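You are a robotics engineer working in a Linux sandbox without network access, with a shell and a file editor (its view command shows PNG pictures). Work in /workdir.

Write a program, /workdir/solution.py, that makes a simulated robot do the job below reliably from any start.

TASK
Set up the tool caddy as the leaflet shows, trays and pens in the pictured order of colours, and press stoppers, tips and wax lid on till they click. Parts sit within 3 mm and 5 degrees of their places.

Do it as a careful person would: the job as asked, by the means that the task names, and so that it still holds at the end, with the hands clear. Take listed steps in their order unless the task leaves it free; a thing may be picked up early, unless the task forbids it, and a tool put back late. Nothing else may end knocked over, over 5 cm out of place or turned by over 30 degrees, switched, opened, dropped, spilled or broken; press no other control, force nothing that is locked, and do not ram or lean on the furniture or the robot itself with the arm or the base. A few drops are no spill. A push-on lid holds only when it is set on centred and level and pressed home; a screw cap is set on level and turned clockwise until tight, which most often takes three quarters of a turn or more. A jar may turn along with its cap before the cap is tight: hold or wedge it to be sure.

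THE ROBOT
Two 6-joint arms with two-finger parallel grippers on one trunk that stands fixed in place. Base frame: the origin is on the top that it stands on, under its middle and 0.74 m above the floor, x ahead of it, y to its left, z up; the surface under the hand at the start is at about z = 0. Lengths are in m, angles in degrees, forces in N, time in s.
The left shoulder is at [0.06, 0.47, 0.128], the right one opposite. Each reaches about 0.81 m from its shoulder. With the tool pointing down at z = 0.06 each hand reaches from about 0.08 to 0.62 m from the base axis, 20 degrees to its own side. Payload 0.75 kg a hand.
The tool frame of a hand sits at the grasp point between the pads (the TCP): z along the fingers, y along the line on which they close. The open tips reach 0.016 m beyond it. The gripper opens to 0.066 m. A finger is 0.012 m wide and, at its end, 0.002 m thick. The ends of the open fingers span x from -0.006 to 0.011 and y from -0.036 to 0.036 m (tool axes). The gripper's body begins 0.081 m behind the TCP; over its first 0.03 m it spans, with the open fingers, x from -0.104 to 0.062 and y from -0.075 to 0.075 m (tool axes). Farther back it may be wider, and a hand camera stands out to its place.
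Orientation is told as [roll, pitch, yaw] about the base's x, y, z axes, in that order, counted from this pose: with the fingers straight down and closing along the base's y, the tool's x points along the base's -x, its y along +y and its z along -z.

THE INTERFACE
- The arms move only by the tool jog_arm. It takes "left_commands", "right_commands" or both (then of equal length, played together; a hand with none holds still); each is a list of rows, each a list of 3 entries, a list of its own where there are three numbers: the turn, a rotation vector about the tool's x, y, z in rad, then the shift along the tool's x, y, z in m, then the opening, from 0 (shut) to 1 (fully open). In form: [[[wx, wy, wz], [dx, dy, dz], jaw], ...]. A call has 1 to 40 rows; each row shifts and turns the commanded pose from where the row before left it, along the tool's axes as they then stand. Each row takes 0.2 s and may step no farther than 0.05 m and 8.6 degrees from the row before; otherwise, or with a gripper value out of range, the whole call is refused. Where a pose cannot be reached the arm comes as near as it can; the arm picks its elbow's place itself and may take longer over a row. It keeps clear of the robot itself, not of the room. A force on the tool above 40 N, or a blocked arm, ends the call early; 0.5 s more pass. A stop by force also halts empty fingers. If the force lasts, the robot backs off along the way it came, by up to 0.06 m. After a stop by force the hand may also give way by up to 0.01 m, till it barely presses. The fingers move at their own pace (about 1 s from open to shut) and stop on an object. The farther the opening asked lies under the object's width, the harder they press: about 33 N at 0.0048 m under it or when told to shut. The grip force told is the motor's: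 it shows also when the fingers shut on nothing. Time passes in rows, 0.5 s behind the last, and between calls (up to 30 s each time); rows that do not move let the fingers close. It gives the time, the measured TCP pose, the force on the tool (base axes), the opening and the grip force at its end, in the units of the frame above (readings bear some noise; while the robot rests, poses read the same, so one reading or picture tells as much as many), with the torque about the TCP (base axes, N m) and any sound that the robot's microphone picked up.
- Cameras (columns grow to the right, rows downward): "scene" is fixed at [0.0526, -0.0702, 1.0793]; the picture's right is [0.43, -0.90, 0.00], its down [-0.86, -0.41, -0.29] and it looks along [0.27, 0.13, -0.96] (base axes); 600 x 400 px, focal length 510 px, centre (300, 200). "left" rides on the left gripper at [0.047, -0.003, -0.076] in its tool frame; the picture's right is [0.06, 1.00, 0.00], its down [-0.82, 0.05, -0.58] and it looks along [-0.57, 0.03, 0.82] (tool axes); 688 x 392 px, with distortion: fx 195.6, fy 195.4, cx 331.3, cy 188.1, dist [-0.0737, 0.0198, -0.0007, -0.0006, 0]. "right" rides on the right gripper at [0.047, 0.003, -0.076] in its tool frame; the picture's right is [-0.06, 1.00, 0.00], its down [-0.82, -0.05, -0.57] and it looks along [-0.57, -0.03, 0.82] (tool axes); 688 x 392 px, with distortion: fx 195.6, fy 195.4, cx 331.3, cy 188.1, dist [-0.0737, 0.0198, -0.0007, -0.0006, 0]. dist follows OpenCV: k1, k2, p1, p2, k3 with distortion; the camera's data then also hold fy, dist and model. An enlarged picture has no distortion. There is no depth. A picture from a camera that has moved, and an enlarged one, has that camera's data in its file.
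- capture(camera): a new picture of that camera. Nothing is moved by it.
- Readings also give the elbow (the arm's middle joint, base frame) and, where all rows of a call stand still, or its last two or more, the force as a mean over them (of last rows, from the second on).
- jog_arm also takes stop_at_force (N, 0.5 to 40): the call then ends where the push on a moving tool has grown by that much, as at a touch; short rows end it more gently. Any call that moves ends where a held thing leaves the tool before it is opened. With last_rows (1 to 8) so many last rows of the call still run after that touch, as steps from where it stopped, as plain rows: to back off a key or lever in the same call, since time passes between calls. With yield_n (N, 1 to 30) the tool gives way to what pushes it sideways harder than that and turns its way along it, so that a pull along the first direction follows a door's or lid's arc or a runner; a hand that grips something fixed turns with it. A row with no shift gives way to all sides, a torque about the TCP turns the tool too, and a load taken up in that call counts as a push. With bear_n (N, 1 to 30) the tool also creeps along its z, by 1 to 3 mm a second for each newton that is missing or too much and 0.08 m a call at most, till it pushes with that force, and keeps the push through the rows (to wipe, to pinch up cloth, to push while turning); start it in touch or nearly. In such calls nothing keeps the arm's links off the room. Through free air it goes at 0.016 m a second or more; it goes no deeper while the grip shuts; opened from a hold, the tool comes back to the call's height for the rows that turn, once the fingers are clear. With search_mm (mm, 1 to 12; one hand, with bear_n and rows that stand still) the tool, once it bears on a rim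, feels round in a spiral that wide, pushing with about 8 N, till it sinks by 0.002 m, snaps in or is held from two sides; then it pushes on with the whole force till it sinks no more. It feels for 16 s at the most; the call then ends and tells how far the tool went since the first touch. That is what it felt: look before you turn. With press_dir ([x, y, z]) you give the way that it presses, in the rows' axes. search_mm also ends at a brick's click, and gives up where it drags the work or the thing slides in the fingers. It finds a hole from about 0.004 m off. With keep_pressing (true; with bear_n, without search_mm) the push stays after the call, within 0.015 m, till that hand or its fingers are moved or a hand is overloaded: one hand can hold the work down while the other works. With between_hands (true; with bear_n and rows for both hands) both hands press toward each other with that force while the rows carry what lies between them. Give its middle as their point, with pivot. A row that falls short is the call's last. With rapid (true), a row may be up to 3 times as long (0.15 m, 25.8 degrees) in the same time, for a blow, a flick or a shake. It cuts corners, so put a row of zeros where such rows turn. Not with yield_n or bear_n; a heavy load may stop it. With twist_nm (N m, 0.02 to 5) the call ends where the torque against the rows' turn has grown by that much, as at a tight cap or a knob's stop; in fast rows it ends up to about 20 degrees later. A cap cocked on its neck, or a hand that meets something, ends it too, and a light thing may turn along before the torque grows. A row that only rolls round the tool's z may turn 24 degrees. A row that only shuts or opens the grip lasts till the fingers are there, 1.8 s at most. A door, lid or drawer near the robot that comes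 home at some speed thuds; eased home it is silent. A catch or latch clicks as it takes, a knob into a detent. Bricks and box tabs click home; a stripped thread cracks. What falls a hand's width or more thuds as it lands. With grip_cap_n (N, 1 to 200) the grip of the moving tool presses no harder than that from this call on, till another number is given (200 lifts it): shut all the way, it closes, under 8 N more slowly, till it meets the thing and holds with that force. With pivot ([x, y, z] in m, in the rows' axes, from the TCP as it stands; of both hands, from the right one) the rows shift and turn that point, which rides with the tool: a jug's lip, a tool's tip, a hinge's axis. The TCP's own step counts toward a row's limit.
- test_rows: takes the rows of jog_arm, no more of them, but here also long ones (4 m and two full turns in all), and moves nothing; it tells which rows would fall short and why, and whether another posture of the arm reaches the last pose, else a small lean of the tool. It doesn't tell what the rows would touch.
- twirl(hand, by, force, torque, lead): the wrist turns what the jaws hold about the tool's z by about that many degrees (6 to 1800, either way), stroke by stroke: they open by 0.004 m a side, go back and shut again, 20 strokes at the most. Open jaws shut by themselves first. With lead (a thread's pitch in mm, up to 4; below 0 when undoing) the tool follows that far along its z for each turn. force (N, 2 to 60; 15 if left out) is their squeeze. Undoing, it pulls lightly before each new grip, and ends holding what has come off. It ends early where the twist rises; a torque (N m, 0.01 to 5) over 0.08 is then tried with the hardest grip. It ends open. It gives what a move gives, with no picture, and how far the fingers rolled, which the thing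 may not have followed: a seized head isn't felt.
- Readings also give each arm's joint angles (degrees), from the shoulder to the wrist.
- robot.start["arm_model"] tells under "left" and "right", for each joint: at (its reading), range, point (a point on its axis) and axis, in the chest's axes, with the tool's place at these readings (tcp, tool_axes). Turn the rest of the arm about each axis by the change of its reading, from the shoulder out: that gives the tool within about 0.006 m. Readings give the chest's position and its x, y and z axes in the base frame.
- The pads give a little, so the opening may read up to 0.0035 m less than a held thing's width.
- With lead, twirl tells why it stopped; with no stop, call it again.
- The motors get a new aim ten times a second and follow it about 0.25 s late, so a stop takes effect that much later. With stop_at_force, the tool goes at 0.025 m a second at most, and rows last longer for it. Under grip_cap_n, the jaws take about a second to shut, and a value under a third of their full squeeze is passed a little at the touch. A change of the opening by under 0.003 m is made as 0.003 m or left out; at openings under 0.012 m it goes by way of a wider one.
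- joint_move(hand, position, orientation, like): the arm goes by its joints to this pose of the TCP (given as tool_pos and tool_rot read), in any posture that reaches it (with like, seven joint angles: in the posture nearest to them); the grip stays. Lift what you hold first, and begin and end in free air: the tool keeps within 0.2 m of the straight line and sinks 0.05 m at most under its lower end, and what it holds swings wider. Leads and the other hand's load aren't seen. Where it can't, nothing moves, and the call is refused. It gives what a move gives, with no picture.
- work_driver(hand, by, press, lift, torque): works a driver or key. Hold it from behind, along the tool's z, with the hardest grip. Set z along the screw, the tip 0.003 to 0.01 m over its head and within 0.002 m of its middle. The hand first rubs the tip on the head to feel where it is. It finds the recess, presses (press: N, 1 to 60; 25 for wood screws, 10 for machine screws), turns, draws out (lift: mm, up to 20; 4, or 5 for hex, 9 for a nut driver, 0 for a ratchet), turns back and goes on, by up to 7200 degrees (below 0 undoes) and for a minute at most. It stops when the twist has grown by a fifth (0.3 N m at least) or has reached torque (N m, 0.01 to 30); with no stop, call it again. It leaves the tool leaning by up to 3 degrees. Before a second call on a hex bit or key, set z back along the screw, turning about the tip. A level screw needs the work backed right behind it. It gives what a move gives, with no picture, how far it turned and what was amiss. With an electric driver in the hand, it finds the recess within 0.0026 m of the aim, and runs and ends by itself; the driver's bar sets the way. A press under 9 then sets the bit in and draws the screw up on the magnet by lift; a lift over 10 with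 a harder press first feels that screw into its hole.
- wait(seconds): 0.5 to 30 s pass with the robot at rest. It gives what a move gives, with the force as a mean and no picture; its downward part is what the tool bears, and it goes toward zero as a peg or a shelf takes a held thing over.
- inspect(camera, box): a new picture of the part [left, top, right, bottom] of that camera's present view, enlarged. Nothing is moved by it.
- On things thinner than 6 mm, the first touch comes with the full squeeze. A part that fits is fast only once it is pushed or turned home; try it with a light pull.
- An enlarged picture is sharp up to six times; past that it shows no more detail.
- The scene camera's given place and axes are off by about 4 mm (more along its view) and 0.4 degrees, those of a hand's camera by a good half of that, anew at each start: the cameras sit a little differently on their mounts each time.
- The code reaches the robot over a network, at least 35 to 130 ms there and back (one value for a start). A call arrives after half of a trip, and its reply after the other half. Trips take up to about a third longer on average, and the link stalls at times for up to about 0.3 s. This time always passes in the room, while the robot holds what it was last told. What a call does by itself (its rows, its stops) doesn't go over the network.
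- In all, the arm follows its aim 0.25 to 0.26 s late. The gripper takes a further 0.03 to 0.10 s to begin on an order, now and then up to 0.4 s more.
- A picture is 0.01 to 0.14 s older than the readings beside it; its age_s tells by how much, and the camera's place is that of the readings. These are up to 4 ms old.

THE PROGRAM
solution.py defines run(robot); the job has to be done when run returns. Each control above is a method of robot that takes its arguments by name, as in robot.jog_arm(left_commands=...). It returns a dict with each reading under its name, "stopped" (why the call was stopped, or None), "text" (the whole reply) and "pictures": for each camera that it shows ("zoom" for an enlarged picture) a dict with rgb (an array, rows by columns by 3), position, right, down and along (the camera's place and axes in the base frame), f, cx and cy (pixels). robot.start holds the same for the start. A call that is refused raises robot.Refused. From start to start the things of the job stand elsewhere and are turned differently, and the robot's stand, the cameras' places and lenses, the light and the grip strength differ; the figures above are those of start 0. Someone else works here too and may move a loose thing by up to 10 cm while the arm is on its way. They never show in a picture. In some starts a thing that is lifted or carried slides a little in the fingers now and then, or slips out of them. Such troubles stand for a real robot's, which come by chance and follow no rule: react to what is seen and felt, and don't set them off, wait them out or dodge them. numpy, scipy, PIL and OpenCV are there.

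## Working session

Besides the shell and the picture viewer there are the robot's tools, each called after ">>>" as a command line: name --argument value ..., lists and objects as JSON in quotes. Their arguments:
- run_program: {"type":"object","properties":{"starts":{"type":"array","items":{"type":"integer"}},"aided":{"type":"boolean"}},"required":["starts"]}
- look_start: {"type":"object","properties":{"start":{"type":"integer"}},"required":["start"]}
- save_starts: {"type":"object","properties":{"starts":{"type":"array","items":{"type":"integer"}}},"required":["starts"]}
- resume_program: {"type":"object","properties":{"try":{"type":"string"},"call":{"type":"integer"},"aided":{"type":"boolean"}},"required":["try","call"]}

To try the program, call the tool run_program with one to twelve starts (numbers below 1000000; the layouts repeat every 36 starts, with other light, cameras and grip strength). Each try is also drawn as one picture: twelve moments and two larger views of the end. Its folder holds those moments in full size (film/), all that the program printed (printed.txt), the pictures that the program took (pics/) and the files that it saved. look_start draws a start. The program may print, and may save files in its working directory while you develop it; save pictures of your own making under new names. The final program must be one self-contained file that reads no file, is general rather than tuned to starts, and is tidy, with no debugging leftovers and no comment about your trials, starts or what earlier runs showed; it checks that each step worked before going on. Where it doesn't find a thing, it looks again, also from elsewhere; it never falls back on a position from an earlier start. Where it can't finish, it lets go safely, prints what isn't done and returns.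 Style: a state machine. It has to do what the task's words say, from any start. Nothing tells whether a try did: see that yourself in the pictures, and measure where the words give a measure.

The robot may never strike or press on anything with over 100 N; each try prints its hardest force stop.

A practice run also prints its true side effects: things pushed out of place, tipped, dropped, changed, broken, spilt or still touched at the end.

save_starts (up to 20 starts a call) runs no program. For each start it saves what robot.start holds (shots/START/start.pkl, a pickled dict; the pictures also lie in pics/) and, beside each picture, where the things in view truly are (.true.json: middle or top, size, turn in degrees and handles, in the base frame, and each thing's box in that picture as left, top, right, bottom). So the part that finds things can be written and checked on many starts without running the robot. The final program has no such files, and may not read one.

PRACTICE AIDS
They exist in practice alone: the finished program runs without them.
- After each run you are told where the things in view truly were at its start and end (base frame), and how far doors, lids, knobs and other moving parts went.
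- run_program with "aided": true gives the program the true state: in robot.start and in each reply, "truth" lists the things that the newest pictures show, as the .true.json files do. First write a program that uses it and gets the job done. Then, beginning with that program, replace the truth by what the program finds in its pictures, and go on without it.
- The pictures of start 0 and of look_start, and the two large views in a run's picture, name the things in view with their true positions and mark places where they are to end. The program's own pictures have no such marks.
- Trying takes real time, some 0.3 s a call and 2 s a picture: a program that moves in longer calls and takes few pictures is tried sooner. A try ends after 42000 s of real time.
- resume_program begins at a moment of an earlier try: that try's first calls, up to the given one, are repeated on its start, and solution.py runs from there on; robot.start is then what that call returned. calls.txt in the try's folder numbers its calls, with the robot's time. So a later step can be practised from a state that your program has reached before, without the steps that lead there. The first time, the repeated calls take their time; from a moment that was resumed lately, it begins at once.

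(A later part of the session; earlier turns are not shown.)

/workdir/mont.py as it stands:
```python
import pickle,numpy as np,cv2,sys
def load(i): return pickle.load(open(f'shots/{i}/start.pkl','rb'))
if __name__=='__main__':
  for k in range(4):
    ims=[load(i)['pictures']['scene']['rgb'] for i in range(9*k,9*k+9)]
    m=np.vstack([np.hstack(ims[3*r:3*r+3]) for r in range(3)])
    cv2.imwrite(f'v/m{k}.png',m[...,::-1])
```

>>> run_program --starts '[13]' --aided true

```text
start 13: the program ran to its end; ended at 1 s after 13 calls; force stops 0; side effects: none; picture: runs/004_start13/film.png
truly, at the start (base frame, m): tool caddy middle [0.331, -0.042, 0.017], turned -91.0 degrees; spouted tray middle [0.389, 0.214, 0.009], turned 26.0 degrees; spouted tray middle [0.463, 0.094, 0.009], turned 178.0 degrees; spouted tray middle [0.569, 0.307, 0.009], turned 110.0 degrees; spouted tray middle [0.121, 0.289, 0.009], turned 162.0 degrees; resin pen middle [0.24, -0.375, 0.019], turned -114.0 degrees; resin pen middle [0.279, -0.285, 0.019], turned -114.0 degrees; resin pen middle [0.259, -0.331, 0.019], turned -114.0 degrees; wax pot middle [0.208, -0.186, 0.011], turned -104.0 degrees; spout stopper middle [0.324, 0.149, 0.005], turned -1.0 degrees; spout stopper middle [0.265, 0.172, 0.005], turned -50.0 degrees; spout stopper middle [0.332, 0.312, 0.005], turned 78.0 degrees; spout stopper middle [0.267, 0.298, 0.005], turned -127.0 degrees; placer tip middle [0.32, -0.223, 0.007], turned -155.0 degrees; placer tip middle [0.475, -0.319, 0.007], turned 47.0 degrees; placer tip middle [0.381, -0.29, 0.007], turned -176.0 degrees
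truly, at the end (base frame, m): tool caddy middle [0.331, -0.042, 0.017], turned -91.0 degrees; spouted tray middle [0.389, 0.214, 0.009], turned 26.0 degrees; spouted tray middle [0.463, 0.094, 0.009], turned 178.0 degrees; spouted tray middle [0.569, 0.307, 0.009], turned 110.0 degrees; spouted tray middle [0.121, 0.289, 0.009], turned 162.0 degrees; resin pen middle [0.24, -0.375, 0.019], turned -114.0 degrees; resin pen middle [0.279, -0.285, 0.019], turned -114.0 degrees; resin pen middle [0.259, -0.331, 0.019], turned -114.0 degrees; wax pot middle [0.208, -0.186, 0.011], turned -104.0 degrees; spout stopper middle [0.324, 0.149, 0.005], turned -1.0 degrees; spout stopper middle [0.265, 0.172, 0.005], turned -50.0 degrees; spout stopper middle [0.332, 0.312, 0.005], turned 78.0 degrees; spout stopper middle [0.267, 0.298, 0.005], turned -127.0 degrees; placer tip middle [0.32, -0.223, 0.007], turned -155.0 degrees; placer tip middle [0.475, -0.319, 0.007], turned 47.0 degrees; placer tip middle [0.381, -0.29, 0.007], turned -176.0 degrees
': -91.0, 'tilt': 0, 'foot_top_z': [0.0, 0.034]}, {'name': 'spouted tray', 'centre': [0.389, 0.214, 0.009], 'size': [0.045, 0.092, 0.017], 'yaw': 26.0, 'tilt': 0, 'foot_top_z': [0.0, 0.017]}, {'name': 'spouted tray', 'centre': [0.463, 0.094, 0.009], 'size': [0.045, 0.092, 0.017], 'yaw': 178.0, 'tilt': 0, 'foot_top_z': [0.0, 0.017]}, {'name': 'spouted tray', 'centre': [0.569, 0.307, 0.009], 'size': [0.045, 0.092, 0.017], 'yaw': 110.0, 'tilt': 0, 'foot_top_z': [0.0, 0.017]}, {'name': 'spouted tray', 'centre': [0.121, 0.289, 0.009], 'size': [0.045, 0.092, 0.017], 'yaw': 162.0, 'tilt': 0, 'foot_top_z': [0.0, 0.017]}, {'name': 'resin pen', 'centre': [0.24, -0.375, 0.019], 'size': [0.014, 0.014, 0.112], 'yaw': -114.0, 'tilt': 90, 'foot_top_z':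 [0.011, 0.027]}, {'name': 'resin pen', 'centre': [0.279, -0.285, 0.019], 'size': [0.014, 0.014, 0.112], 'yaw': -114.0, 'tilt': 90, 'foot_top_z': [0.011, 0.027]}, {'name': 'resin pen', 'centre': [0.259, -0.331, 0.019], 'size': [0.014, 0.014, 0.112], 'yaw': -114.0, 'tilt': 90, 'foot_top_z': [0.011, 0.027]}, {'name': 'wax pot', 'centre': [0.208, -0.186, 0.011], 'size': [0.034, 0.034, 0.021], 'yaw': -104.0, 'tilt': 0, 'foot_top_z': [0.0, 0.021]}, {'name': 'spout stopper', 'centre': [0.324, 0.149, 0.005], 'size': [0.016, 0.01, 0.028], 'yaw': -1.0, 'tilt': 90, 'foot_top_z': [0.0, 0.01]}, {'name': 'spout stopper', 'centre': [0.265, 0.172, 0.005], 'size': [0.016, 0.01, 0.028], 'yaw': -50.0, 'tilt': 90, 'foot_top_z': [0.0, 0.01]}, {'name': 'spout stopper', 'centre': [0.332, 0.312, 0.005], 'size': [0.016, 0.01, 0.028], 'yaw': 78.0, 'tilt': 90, 'foot_top_z': [0.0, 0.01]}, {'name': 'spout stopper', 'centre': [0.267, 0.298, 0.005], 'size': [0.016, 0.01, 0.028], 'yaw': -127.0, 'tilt': 90, 'foot_top_z': [0.0, 0.01]}, {'name': 'placer tip', 'centre': [0.32, -0.223, 0.007], 'size': [0.014, 0.014, 0.026], 'yaw': -155.0, 'tilt': 90, 'foot_top_z': [0.0, 0.014]}, {'name': 'placer tip', 'centre': [0.475, -0.319, 0.007], 'size': [0.014, 0.014, 0.026], 'yaw': 47.0, 'tilt': 90, 'foot_top_z': [0.0, 0.014]}, {'name': 'placer tip', 'centre': [0.381, -0.29, 0.007], 'size': [0.014, 0.014, 0.026], 'yaw': -176.0, 'tilt': 90, 'foot_top_z': [0.0, 0.014]}]
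3.16 times; it has an f, cx and cy of its own {'position': array([-0.0972,  0.0103,  1.3792]), 'right': array([-0.0278, -0.9996,  0.    ]), 'down': array([-0.9475,  0.0263, -0.3187]), 'along': array([ 0.3186, -0.0089, -0.9478]), 'f': 1735.2, 'cx': 315.8, 'cy': 500.0, 'age_s': 0.014, 'rgb': (400, 600, 3)}
```

```bash
cd /workdir; ls runs/004_start13 runs/004_start13/*/; head -c 600 runs/004_start13/printed.txt; cat runs/004_start13/calls.txt; python3 -c "
import cv2,glob,numpy as np
f=sorted(glob.glob('runs/004_start13/pics/*zoom*.png'));print(f)
ims=[cv2.imread(x) for x in f]; print([i.shape for i in ims])
ims=[cv2.resize(i,(900,600),interpolation=cv2.INTER_CUBIC) for i in ims]
cv2.imwrite('v/a.png',np.vstack([np.hstack(ims[1:3]),np.hstack(ims[3:5]),np.hstack(ims[5:7])]))
ims=[cv2.resize(i,(600,400)) for i in ims]
cv2.imwrite('v/b.png',np.vstack([np.hstack(ims[7:10]),np.hstack(ims[10:13])]))
"
```

```text
runs/004_start13:
calls.txt
film
film.png
pics
printed.txt
solution.py

runs/004_start13/film/:
00_0s.png
01_0s.png
02_0s.png
03_0s.png
04_0s.png
05_0s.png
06_1s.png
07_1s.png
08_1s.png
09_1s.png
10_1s.png
11_1s.png

runs/004_start13/pics/:
000_left.json
000_left.png
000_right.json
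000_right.png
000_scene.json
000_scene.png
001_zoom.json
001_zoom.png
002_zoom.json
002_zoom.png
003_zoom.json
003_zoom.png
004_zoom.json
004_zoom.png
005_zoom.json
005_zoom.png
006_zoom.json
006_zoom.png
007_zoom.json
007_zoom.png
008_zoom.json
008_zoom.png
009_zoom.json
009_zoom.png
010_zoom.json
010_zoom.png
011_zoom.json
011_zoom.png
012_zoom.json
012_zoom.png
013_zoom.json
013_zoom.png
dict_keys(['stopped', 'text', 't', 'left_tool_pos', 'left_tool_rot', 'left_wrist_force', 'left_ft_torque', 'left_grip_width', 'left_grip_force', 'left_joint angles', 'left_elbow', 'right_tool_pos', 'right_tool_rot', 'right_wrist_force', 'right_ft_torque', 'right_grip_width', 'right_grip_force', 'right_joint angles', 'right_elbow', 'chest position', 'chest axes', 'truth', 'pictures', 'arm_model'])
[{'name': 'tool caddy', 'centre': [0.331, -0.042, 0.017], 'size': [0.264, 0.166, 0.034], 'yaw': -91.0, 'tilt': 0, 'foot_top_z': [0.0, 0.034]}, {'name': 'spouted tray', 'centre': [0.389, 0.214, 0.009],1 0.1 s inspect
2 0.1 s inspect
3 0.2 s inspect
4 0.3 s inspect
5 0.3 s inspect
6 0.4 s inspect
7 0.5 s inspect
8 0.6 s inspect
9 0.7 s inspect
10 0.7 s inspect
11 0.8 s inspect
12 0.9 s inspect
13 1.0 s inspect
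['runs/004_start13/pics/001_zoom.png', 'runs/004_start13/pics/002_zoom.png', 'runs/004_start13/pics/003_zoom.png', 'runs/004_start13/pics/004_zoom.png', 'runs/004_start13/pics/005_zoom.png', 'runs/004_start13/pics/006_zoom.png', 'runs/004_start13/pics/007_zoom.png', 'runs/004_start13/pics/008_zoom.png', 'runs/004_start13/pics/009_zoom.png', 'runs/004_start13/pics/010_zoom.png', 'runs/004_start13/pics/011_zoom.png', 'runs/004_start13/pics/012_zoom.png', 'runs/004_start13/pics/013_zoom.png']
[(400, 600, 3), (400, 600, 3), (400, 600, 3), (400, 600, 3), (400, 600, 3), (400, 600, 3), (400, 600, 3), (400, 600, 3), (400, 600, 3), (400, 600, 3), (400, 600, 3), (400, 600, 3), (400, 600, 3)]
```

View /workdir/v/a.png

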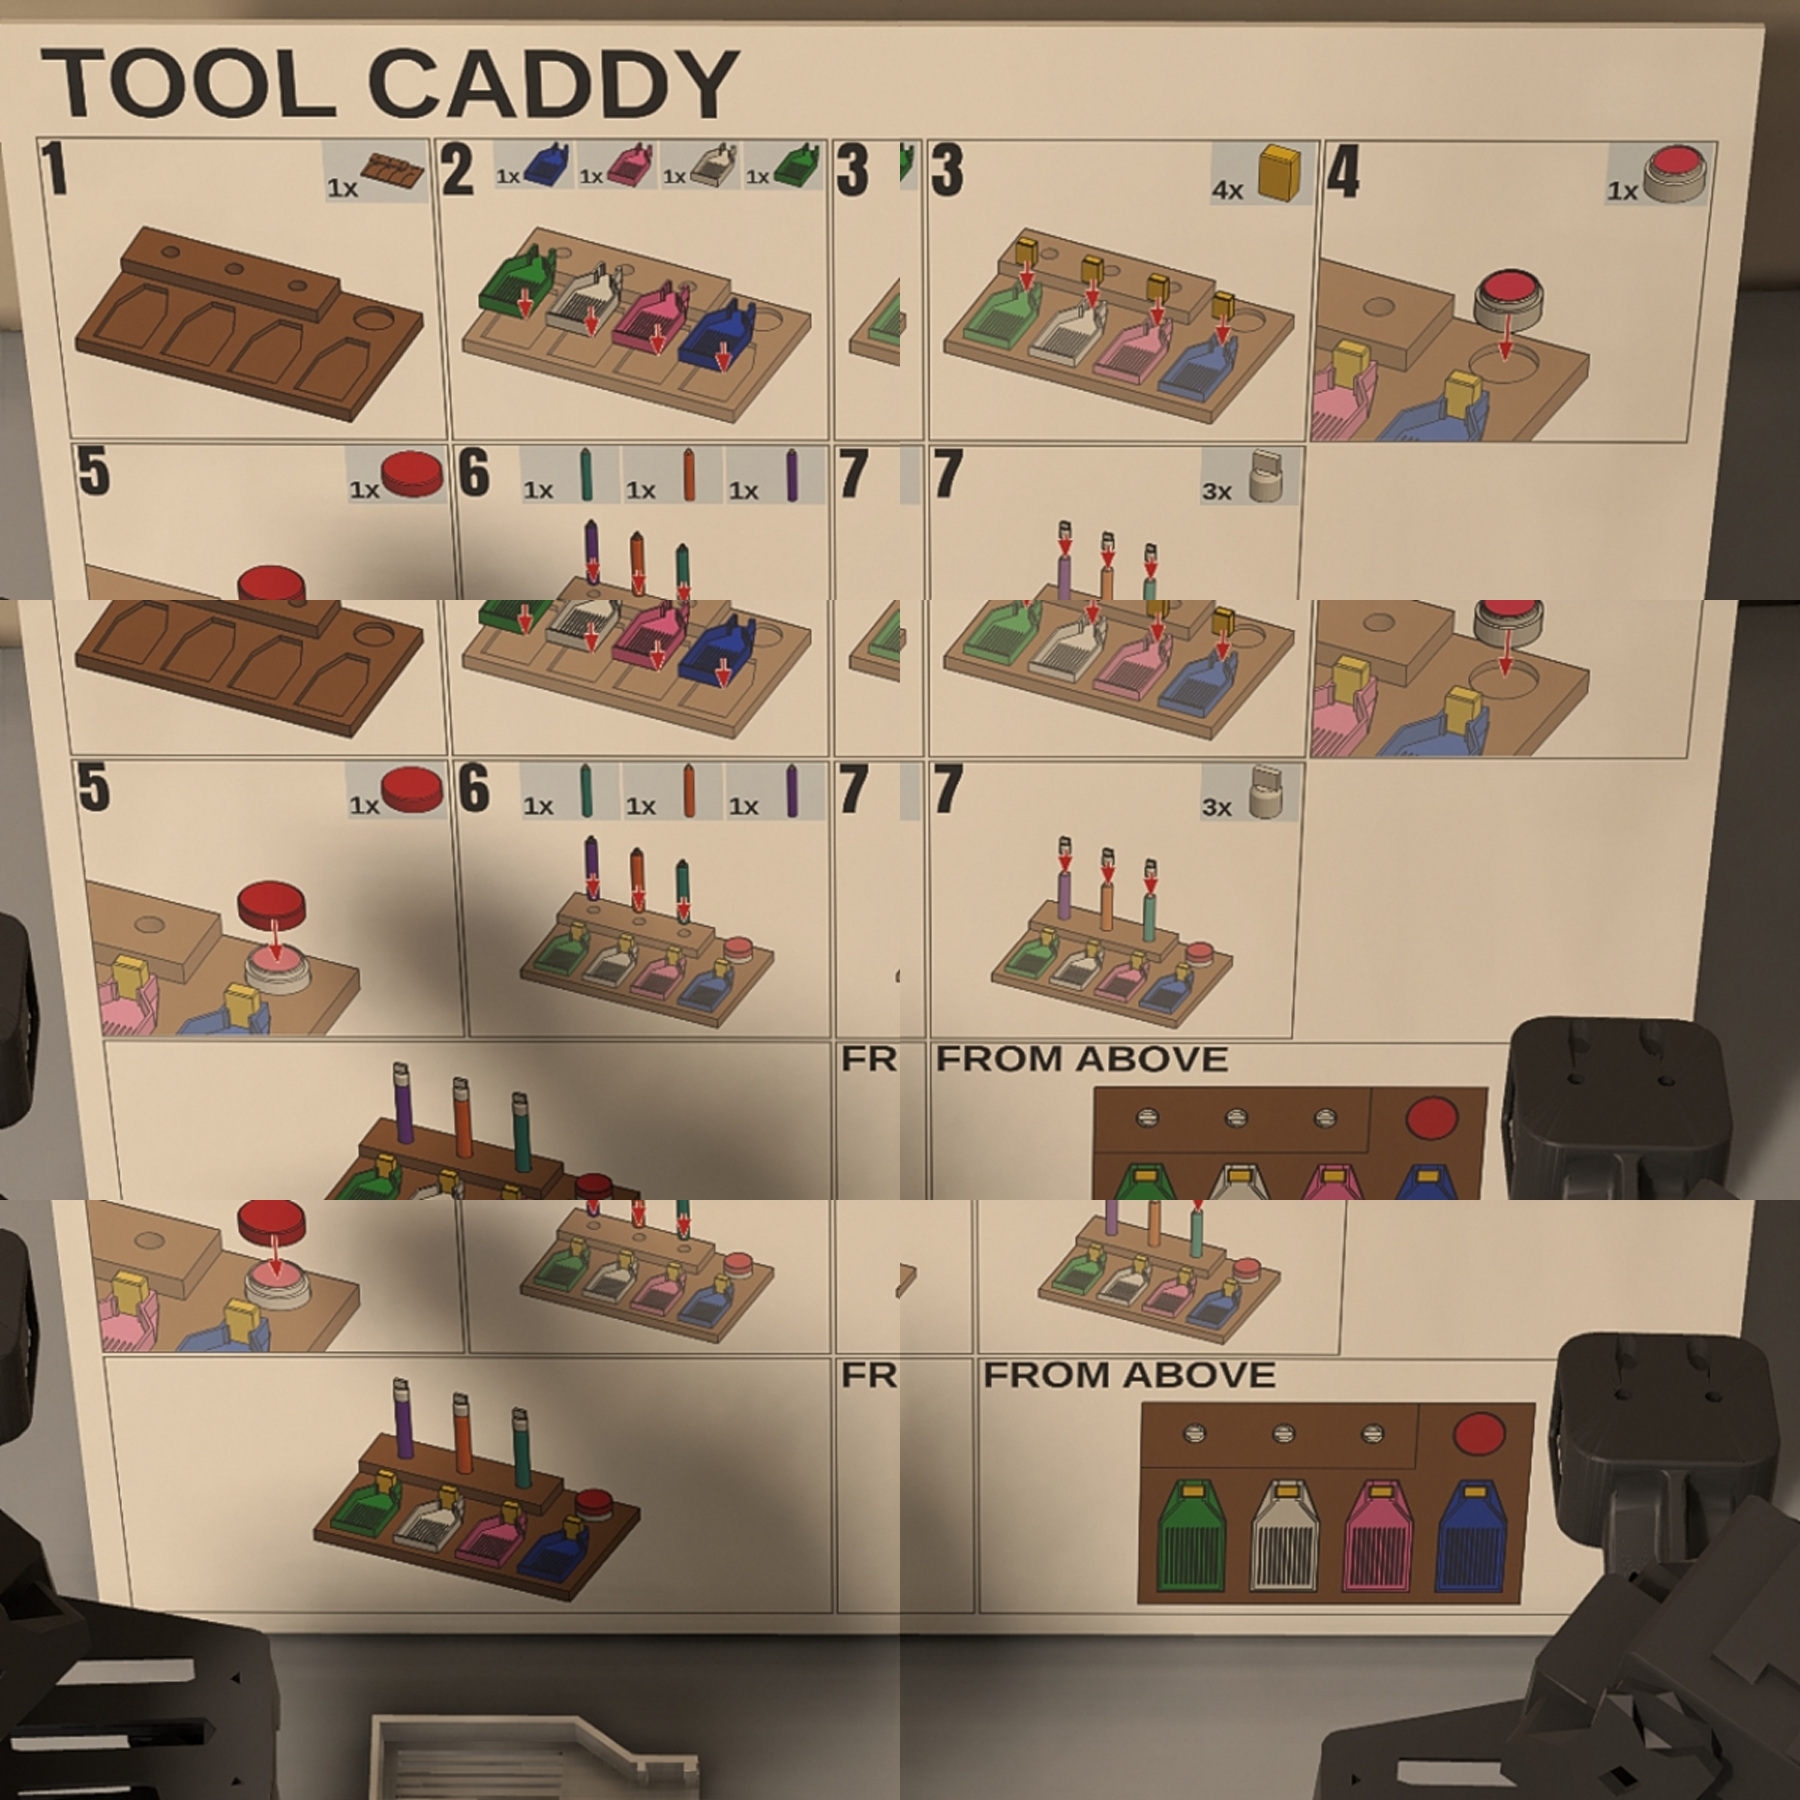

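View /workdir/v/b.png

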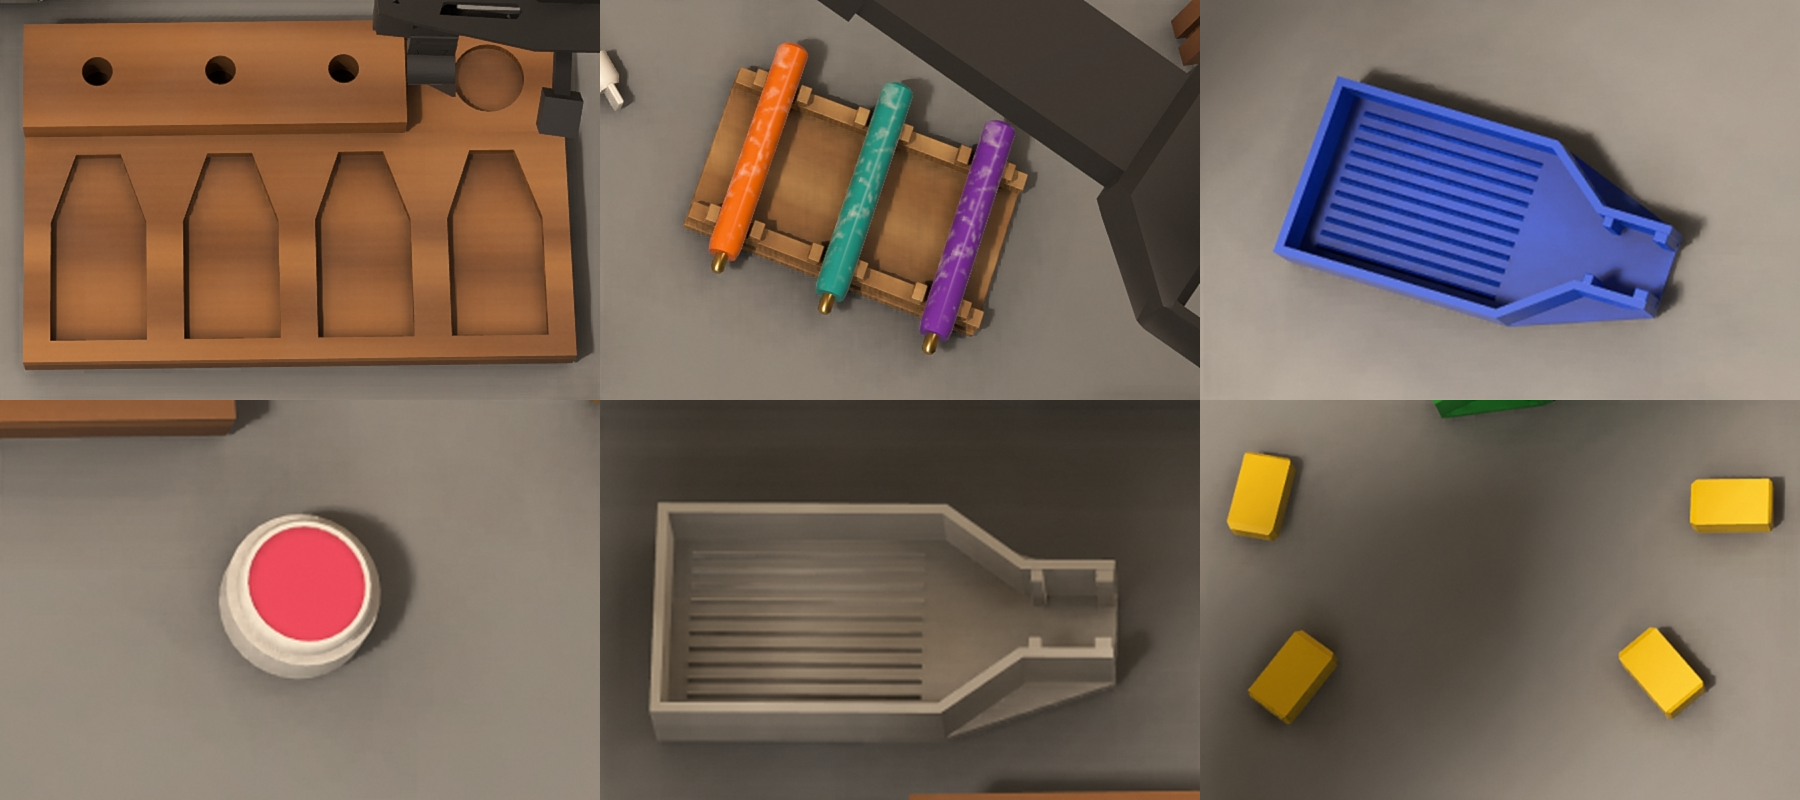

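View /workdir/runs/004_start13/film.png

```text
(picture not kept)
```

```bash
cd /workdir; cat > solution.py <<'E'
import numpy as np, cv2, os, time, sys
def show(r,h='left',tag=''):
    print(tag,r['t'],r[h+'_tool_pos'],r[h+'_tool_rot'],'F',r[h+'_wrist_force'],'g',r[h+'_grip_width'],r[h+'_grip_force'],r[h+'_joint angles'],r['stopped'],list(r['pictures']))
def run(robot):
    print(os.getcwd(), os.path.exists('/workdir/mont.py'), os.cpu_count(), sys.version, cv2.__version__, np.__version__)
    print([a for a in dir(robot) if not a.startswith('_')])
    show(robot.start)
    Z=[[0,0,0],[0,0,0],1]
    for i in range(3):
        r=robot.jog_arm(left_commands=[Z]*2); show(r,tag='zero')
    print(r['text'])
    r=robot.jog_arm(left_commands=[[[0,0,0],[0,0,0.02],1]]*4); show(r,tag='down 80')
    r=robot.jog_arm(left_commands=[Z]*2); show(r,tag='zero')
    r=robot.wait(seconds=1); show(r,tag='wait')
    for ax in range(3):
      for s in (1,-1):
        for i in range(6):
            d=[0,0,0]; d[ax]=0.001*s
            r=robot.jog_arm(left_commands=[[[0,0,0],d,1]]); show(r,tag=f'ax{ax} {s}')
    r=robot.test_rows(left_commands=[[[0,0,0],[0,0.5,0],1]]); print(r['text'], r.keys())
    r=robot.joint_move(hand='left',position=[0.3,0.25,0.15],orientation=[0,30,0]); show(r,tag='jm'); print(r['text'])
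    r=robot.jog_arm(left_commands=[Z]*2); show(r,tag='zero')
    r=robot.capture(camera='left'); print(r['text'])
    r=robot.inspect(camera='left',box=[273,150,388,216]); print(r['text'],{k:(v if k!='rgb' else v.shape) for k,v in r['pictures']['zoom'].items()})
    r=robot.inspect(camera='left',box=[230,50,430,250]); print(r['text'],{k:(v if k!='rgb' else v.shape) for k,v in r['pictures']['zoom'].items()})
E
```

```text
(no output)
```

>>> run_program --starts '[13]'

```text
start 13: the program ran to its end; ended at 38 s after 48 calls; force stops 0; side effects: none; picture: runs/005_start13/film.png
truly, at the start (base frame, m): tool caddy middle [0.331, -0.042, 0.017], turned -91.0 degrees; spouted tray middle [0.389, 0.214, 0.009], turned 26.0 degrees; spouted tray middle [0.463, 0.094, 0.009], turned 178.0 degrees; spouted tray middle [0.569, 0.307, 0.009], turned 110.0 degrees; spouted tray middle [0.121, 0.289, 0.009], turned 162.0 degrees; resin pen middle [0.24, -0.375, 0.019], turned -114.0 degrees; resin pen middle [0.279, -0.285, 0.019], turned -114.0 degrees; resin pen middle [0.259, -0.331, 0.019], turned -114.0 degrees; wax pot middle [0.208, -0.186, 0.011], turned -104.0 degrees; spout stopper middle [0.324, 0.149, 0.005], turned -1.0 degrees; spout stopper middle [0.265, 0.172, 0.005], turned -50.0 degrees; spout stopper middle [0.332, 0.312, 0.005], turned 78.0 degrees; spout stopper middle [0.267, 0.298, 0.005], turned -127.0 degrees; placer tip middle [0.32, -0.223, 0.007], turned -155.0 degrees; placer tip middle [0.475, -0.319, 0.007], turned 47.0 degrees; placer tip middle [0.381, -0.29, 0.007], turned -176.0 degrees
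truly, at the end (base frame, m): tool caddy middle [0.331, -0.042, 0.017], turned -91.0 degrees; spouted tray middle [0.389, 0.214, 0.009], turned 26.0 degrees; spouted tray middle [0.463, 0.094, 0.009], turned 178.0 degrees; spouted tray middle [0.569, 0.307, 0.009], turned 110.0 degrees; spouted tray middle [0.121, 0.289, 0.009], turned 162.0 degrees; resin pen middle [0.24, -0.375, 0.019], turned -114.0 degrees; resin pen middle [0.279, -0.285, 0.019], turned -114.0 degrees; resin pen middle [0.259, -0.331, 0.019], turned -114.0 degrees; wax pot middle [0.208, -0.186, 0.011], turned -104.0 degrees; spout stopper middle [0.324, 0.149, 0.005], turned -1.0 degrees; spout stopper middle [0.265, 0.172, 0.005], turned -50.0 degrees; spout stopper middle [0.332, 0.312, 0.005], turned 78.0 degrees; spout stopper middle [0.267, 0.298, 0.005], turned -127.0 degrees; placer tip middle [0.32, -0.223, 0.007], turned -155.0 degrees; placer tip middle [0.475, -0.319, 0.007], turned 47.0 degrees; placer tip middle [0.381, -0.29, 0.007], turned -176.0 degrees
40.4, 8.6, 0.0, 96.4, 0.0, 75.0, 40.2] None []
ax2 -1 31.1 [0.3592, 0.2151, 0.1382] [0.1, 0.0, -0.2] F [-1.8, 1.1, 1.1] g 0.066 0.1 [40.4, 8.6, 0.0, 96.4, 0.0, 75.0, 40.2] None []
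ax2 -1 31.8 [0.3592, 0.2151, 0.1382] [0.1, 0.0, -0.2] F [-1.5, 1.8, 0.8] g 0.066 0.1 [40.5, 8.6, 0.0, 96.4, 0.0, 75.0, 40.2] None []
ax2 -1 32.6 [0.3591, 0.2152, 0.1382] [0.1, 0.0, -0.2] F [-2.3, 1.9, -0.5] g 0.066 0.2 [40.4, 8.6, 0.0, 96.4, 0.0, 75.1, 40.2] None []
ax2 -1 33.4 [0.3587, 0.2155, 0.1383] [0.2, 0.1, -0.2] F [-5.2, 3.1, -1.9] g 0.066 0.1 [40.4, 8.6, 0.0, 96.4, 0.0, 75.3, 40.2] None []
ax2 -1 34.2 [0.3584, 0.2158, 0.1383] [0.3, 0.2, -0.2] F [-2.8, 2.2, -1.9] g 0.066 0.0 [40.4, 8.6, 0.0, 96.4, 0.0, 75.4, 40.2] None []
ax2 -1 35.0 [0.358, 0.216, 0.1383] [0.4, 0.4, -0.2] F [-4.4, 3.2, -2.7] g 0.066 0.1 [40.4, 8.6, 0.0, 96.4, 0.0, 75.6, 40.2] None []
every row is in reach dict_keys(['stopped', 'text', 'every row is in reach', 'pictures'])
jm 36.3 [0.2991, 0.2508, 0.1464] [0.7, 29.9, 0.4] F [-5.1, 2.5, -1.0] g 0.066 0.2 [33.1, 11.6, 0.0, 96.0, 15.6, 98.2, 32.0] None []
t: 36.3
left_tool_pos: [0.2991, 0.2508, 0.1464]
left_tool_rot: [0.7, 29.9, 0.4]
left_wrist_force: [-5.1, 2.5, -1.0]
left_ft_torque: [-0.04, -0.23, 0.06]
left_grip_width: 0.066
left_grip_force: 0.2
left_joint angles: [33.1, 11.6, 0.0, 96.0, 15.6, 98.2, 32.0]
left_elbow: [0.1591, 0.4051, 0.4099]
right_tool_pos: [0.3244, -0.141, 0.216]
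right_tool_rot: [-0.7, 0.6, 0.1]
right_wrist_force: [-2.2, 0.0, -0.8]
right_ft_torque: [0.08, -0.07, 0.0]
right_grip_width: 0.066
right_grip_force: 0.0
right_joint angles: [51.2, 13.0, 0.0, 75.3, 0.1, 92.6, 51.1]
right_elbow: [0.1392, -0.372, 0.4068]
chest position: [-0.0001, 0.0001, 0.1281]
chest axes: [[1.0, 0.0, 0.0], [0.0, 1.0, 0.0], [0.0, 0.0, 1.0]]
zero 37.2 [0.2987, 0.2505, 0.1466] [0.6, 30.1, 0.4] F [-4.6, 3.5, -0.9] g 0.066 0.1 [33.1, 11.6, 0.0, 96.0, 15.7, 98.2, 32.0] None []
taken
5.83 times; it has an f, cx and cy of its own {'position': array([0.296 , 0.2465, 0.2356]), 'right': array([-0.0542,  0.9977,  0.0412]), 'down': array([0.9947, 0.0503, 0.0895]), 'along': array([ 0.0873,  0.0459, -0.9952]), 'f': 1140.7, 'cx': 348.5, 'cy': 224.1, 'age_s': 0.015, 'rgb': (389, 688, 3)}
1.86 times; it has an f, cx and cy of its own {'position': array([0.296 , 0.2465, 0.2356]), 'right': array([-0.0542,  0.9977,  0.0412]), 'down': array([0.9947, 0.0503, 0.0895]), 'along': array([ 0.0873,  0.0459, -0.9952]), 'f': 364.3, 'cx': 346.2, 'cy': 269.9, 'age_s': 0.018, 'rgb': (389, 688, 3)}
```

```bash
cd /workdir; head -70 runs/005_start13/printed.txt | cut -c1-220; ls runs/005_start13/pics
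```

```text
/workdir/runs/005_start13 True 2 3.13.15 (main, Aug  5 2026, 12:25:43) [GCC 15.3.0] 4.12.0 2.3.5
['Refused', 'start']
 0.0 [0.3593, 0.2143, 0.2177] [0.4, 0.5, -0.1] F [1.0, -0.2, -1.1] g 0.066 0.1 [40.5, 7.0, 0.0, 83.2, 0.0, 90.5, 40.4] None ['scene', 'right', 'left']
zero 1.0 [0.3594, 0.2145, 0.2177] [0.5, 0.5, -0.1] F [0.7, -0.3, -0.2] g 0.066 0.0 [40.5, 7.0, 0.0, 83.2, 0.0, 90.5, 40.4] None []
zero 1.9 [0.3594, 0.2145, 0.2177] [0.5, 0.5, -0.1] F [0.4, -0.3, 0.4] g 0.066 0.0 [40.5, 7.0, 0.0, 83.2, 0.0, 90.5, 40.4] None []
zero 2.9 [0.3594, 0.2145, 0.2177] [0.5, 0.5, -0.1] F [1.2, 1.2, 0.1] g 0.066 0.0 [40.5, 7.0, 0.0, 83.2, 0.0, 90.5, 40.4] None []
t: 2.9
left_tool_pos: [0.3594, 0.2145, 0.2177]
left_tool_rot: [0.5, 0.5, -0.1]
left_wrist_force: [1.2, 1.2, 0.1]
left_mean force: [0.36, 0.02, 0.34]
left_ft_torque: [-0.06, 0.04, -0.02]
left_grip_width: 0.066
left_grip_force: 0.0
left_joint angles: [40.5, 7.0, 0.0, 83.2, 0.0, 90.5, 40.4]
left_elbow: [0.1331, 0.408, 0.418]
right_tool_pos: [0.3244, -0.141, 0.216]
right_tool_rot: [-0.7, 0.6, 0.1]
right_wrist_force: [-1.2, -0.9, -0.2]
right_mean force: [-1.34, -1.04, -1.15]
right_ft_torque: [0.08, -0.13, -0.04]
right_grip_width: 0.066
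right_grip_force: 0.0
right_joint angles: [51.2, 13.0, 0.0, 75.3, 0.0, 92.6, 51.1]
right_elbow: [0.1392, -0.372, 0.4068]
left joints allow a turn about the tool's z of: [210.0, -130.0]
chest position: [-0.0001, 0.0001, 0.1281]
chest axes: [[1.0, 0.0, 0.0], [0.0, 1.0, 0.0], [0.0, 0.0, 1.0]]
down 80 4.3 [0.3598, 0.2134, 0.1443] [0.0, -0.1, -0.1] F [0.5, -0.9, 2.4] g 0.066 0.1 [40.6, 8.5, 0.0, 95.4, 0.0, 76.1, 40.4] None []
zero 5.3 [0.3601, 0.2137, 0.1435] [0.0, -0.1, -0.1] F [-0.1, -1.0, 2.1] g 0.066 0.1 [40.6, 8.5, 0.0, 95.5, 0.0, 76.0, 40.4] None []
wait 6.8 [0.3601, 0.2137, 0.1435] [0.0, -0.1, -0.1] F [1.2, -1.3, 4.0] g 0.066 0.1 [40.6, 8.5, 0.0, 95.5, 0.0, 76.0, 40.4] None []
ax0 1 7.6 [0.3587, 0.2146, 0.1415] [0.2, 0.1, -0.1] F [1.8, -0.9, 2.5] g 0.066 0.0 [40.6, 8.5, 0.0, 95.9, 0.0, 75.9, 40.4] None []
ax0 1 8.4 [0.3583, 0.215, 0.1403] [0.3, 0.3, -0.1] F [2.0, -2.4, 2.8] g 0.066 0.1 [40.6, 8.5, 0.0, 96.1, 0.0, 75.8, 40.4] None []
ax0 1 9.2 [0.3572, 0.2158, 0.1391] [0.4, 0.4, -0.1] F [3.7, -1.9, 3.3] g 0.066 0.0 [40.6, 8.5, 0.0, 96.3, 0.0, 75.8, 40.4] None []
ax0 1 10.0 [0.3566, 0.2149, 0.139] [0.4, 0.4, -0.2] F [3.2, -1.8, 1.3] g 0.066 0.0 [40.7, 8.5, 0.0, 96.3, 0.0, 75.7, 40.5] None []
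ax0 1 10.7 [0.3562, 0.2152, 0.1385] [0.5, 0.5, -0.2] F [4.6, -3.4, 2.0] g 0.066 0.1 [40.7, 8.5, 0.0, 96.5, 0.0, 75.7, 40.5] None []
ax0 1 11.5 [0.355, 0.2154, 0.1375] [0.7, 0.7, -0.2] F [4.1, -3.4, 1.7] g 0.066 0.0 [40.8, 8.5, 0.0, 96.7, -0.1, 75.7, 40.6] None []
ax0 -1 12.3 [0.3549, 0.2153, 0.1375] [0.7, 0.7, -0.2] F [1.8, -0.7, 0.2] g 0.066 0.1 [40.8, 8.5, 0.0, 96.7, -0.1, 75.7, 40.6] None []
ax0 -1 13.1 [0.3549, 0.2153, 0.1375] [0.7, 0.7, -0.2] F [0.5, -0.6, 0.2] g 0.066 0.1 [40.8, 8.5, 0.0, 96.7, -0.1, 75.7, 40.6] None []
ax0 -1 13.8 [0.3549, 0.2153, 0.1375] [0.7, 0.7, -0.2] F [-1.5, 1.2, -1.0] g 0.066 0.0 [40.8, 8.5, 0.0, 96.7, 0.0, 75.7, 40.6] None []
ax0 -1 14.6 [0.355, 0.2152, 0.1375] [0.7, 0.7, -0.2] F [-3.9, 2.1, -1.9] g 0.066 0.2 [40.8, 8.5, 0.0, 96.7, 0.0, 75.7, 40.6] None []
ax0 -1 15.4 [0.3557, 0.216, 0.1377] [0.6, 0.6, -0.1] F [-3.7, 2.7, -3.4] g 0.066 0.0 [40.7, 8.5, 0.0, 96.6, 0.0, 75.7, 40.6] None []
ax0 -1 16.2 [0.3568, 0.215, 0.1389] [0.5, 0.4, -0.1] F [-4.8, 4.2, -3.1] g 0.066 0.0 [40.7, 8.5, 0.0, 96.4, 0.0, 75.7, 40.5] None []
ax1 1 16.9 [0.3575, 0.2159, 0.1388] [0.5, 0.4, -0.1] F [-2.2, 2.1, -1.9] g 0.066 0.0 [40.5, 8.5, 0.0, 96.4, 0.0, 75.7, 40.4] None []
ax1 1 17.7 [0.358, 0.2167, 0.139] [0.5, 0.4, -0.1] F [-0.7, -0.6, 1.2] g 0.066 0.0 [40.4, 8.5, 0.0, 96.4, 0.0, 75.7, 40.2] None []
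ax1 1 18.5 [0.3583, 0.2169, 0.139] [0.5, 0.4, -0.1] F [-1.8, 1.0, -1.1] g 0.066 0.2 [40.3, 8.5, 0.0, 96.4, 0.0, 75.7, 40.2] None []
ax1 1 19.3 [0.3592, 0.2182, 0.1388] [0.5, 0.4, -0.1] F [2.8, -2.0, 0.9] g 0.066 0.0 [40.1, 8.5, 0.0, 96.4, 0.0, 75.7, 40.0] None []
ax1 1 20.1 [0.3594, 0.2187, 0.1384] [0.5, 0.5, -0.1] F [2.7, -2.8, 2.0] g 0.066 0.0 [40.0, 8.5, 0.0, 96.4, 0.0, 75.7, 39.9] None []
ax1 1 20.8 [0.3597, 0.2192, 0.1384] [0.5, 0.5, -0.1] F [2.6, -3.6, 1.0] g 0.066 0.0 [40.0, 8.6, 0.0, 96.4, 0.0, 75.7, 39.9] None []
ax1 -1 21.6 [0.3597, 0.2192, 0.1384] [0.5, 0.5, -0.1] F [2.6, -3.2, 2.1] g 0.066 0.1 [40.0, 8.5, 0.0, 96.4, 0.0, 75.7, 39.9] None []
ax1 -1 22.4 [0.3597, 0.2192, 0.1384] [0.5, 0.5, -0.1] F [0.0, -0.4, -0.6] g 0.066 0.1 [40.0, 8.5, 0.0, 96.4, 0.0, 75.7, 39.9] None []
ax1 -1 23.2 [0.3597, 0.2192, 0.1384] [0.5, 0.5, -0.1] F [0.6, 0.6, 1.4] g 0.066 0.0 [40.0, 8.5, 0.0, 96.5, 0.0, 75.7, 39.9] None []
ax1 -1 23.9 [0.3594, 0.2188, 0.1384] [0.5, 0.5, -0.1] F [-1.4, 1.2, 0.3] g 0.066 0.1 [40.0, 8.5, 0.0, 96.5, 0.0, 75.7, 39.9] None []
ax1 -1 24.7 [0.3594, 0.2188, 0.1384] [0.5, 0.5, -0.1] F [-1.0, 2.4, -1.4] g 0.066 0.0 [40.0, 8.5, 0.0, 96.5, 0.0, 75.7, 39.9] None []
ax1 -1 25.5 [0.3592, 0.2174, 0.1394] [0.4, 0.4, -0.1] F [-5.1, 4.6, -1.8] g 0.066 0.0 [40.2, 8.5, 0.0, 96.3, 0.0, 75.7, 40.0] None []
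ax2 1 26.3 [0.3589, 0.2169, 0.1395] [0.4, 0.3, -0.2] F [-3.1, 2.5, -1.1] g 0.066 0.0 [40.3, 8.5, 0.0, 96.3, 0.0, 75.7, 40.1] None []
ax2 1 27.1 [0.3587, 0.2164, 0.1394] [0.4, 0.3, -0.2] F [-1.8, 1.0, 1.8] g 0.066 0.0 [40.4, 8.5, 0.0, 96.3, 0.0, 75.7, 40.2] None []
ax2 1 27.8 [0.3592, 0.216, 0.1394] [0.2, 0.2, -0.2] F [1.2, -0.3, 2.4] g 0.066 0.0 [40.4, 8.5, 0.0, 96.3, 0.0, 75.5, 40.2] None []
ax2 1 28.6 [0.3596, 0.2159, 0.1396] [0.2, 0.1, -0.2] F [0.6, 0.3, 3.2] g 0.066 0.1 [40.4, 8.5, 0.0, 96.3, 0.0, 75.4, 40.2] None []
ax2 1 29.5 [0.36, 0.2155, 0.1391] [0.1, 0.0, -0.2] F [0.9, 0.1, 3.7] g 0.066 0.0 [40.4, 8.6, 0.0, 96.3, 0.0, 75.2, 40.2] None []
ax2 1 30.3 [0.3594, 0.2153, 0.1382] [0.1, 0.0, -0.2] F [0.3, -0.7, 3.4] g 0.066 0.2 [40.4, 8.6, 0.0, 96.4, 0.0, 75.0, 40.2] None []
ax2 -1 31.1 [0.3592, 0.2151, 0.1382] [0.1, 0.0, -0.2] F [-1.8, 1.1, 1.1] g 0.066 0.1 [40.4, 8.6, 0.0, 96.4, 0.0, 75.0, 40.2] None []
ax2 -1 31.8 [0.3592, 0.2151, 0.1382] [0.1, 0.0, -0.2] F [-1.5, 1.8, 0.8] g 0.066 0.1 [40.5, 8.6, 0.0, 96.4, 0.0, 75.0, 40.2] None []
ax2 -1 32.6 [0.3591, 0.2152, 0.1382] [0.1, 0.0, -0.2] F [-2.3, 1.9, -0.5] g 0.066 0.2 [40.4, 8.6, 0.0, 96.4, 0.0, 75.1, 40.2] None []
ax2 -1 33.4 [0.3587, 0.2155, 0.1383] [0.2, 0.1, -0.2] F [-5.2, 3.1, -1.9] g 0.066 0.1 [40.4, 8.6, 0.0, 96.4, 0.0, 75.3, 40.2] None []
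ax2 -1 34.2 [0.3584, 0.2158, 0.1383] [0.3, 0.2, -0.2] F [-2.8, 2.2, -1.9] g 0.066 0.0 [40.4, 8.6, 0.0, 96.4, 0.0, 75.4, 40.2] None []
ax2 -1 35.0 [0.358, 0.216, 0.1383] [0.4, 0.4, -0.2] F [-4.4, 3.2, -2.7] g 0.066 0.1 [40.4, 8.6, 0.0, 96.4, 0.0, 75.6, 40.2] None []
every row is in reach dict_keys(['stopped', 'text', 'every row is in reach', 'pictures'])
jm 36.3 [0.2991, 0.2508, 0.1464] [0.7, 29.9, 0.4] F [-5.1, 2.5, -1.0] g 0.066 0.2 [33.1, 11.6, 0.0, 96.0, 15.6, 98.2, 32.0] None []
t: 36.3
000_left.json
000_left.png
000_right.json
000_right.png
000_scene.json
000_scene.png
052_left.json
052_left.png
053_zoom.json
053_zoom.png
054_zoom.json
054_zoom.png
```

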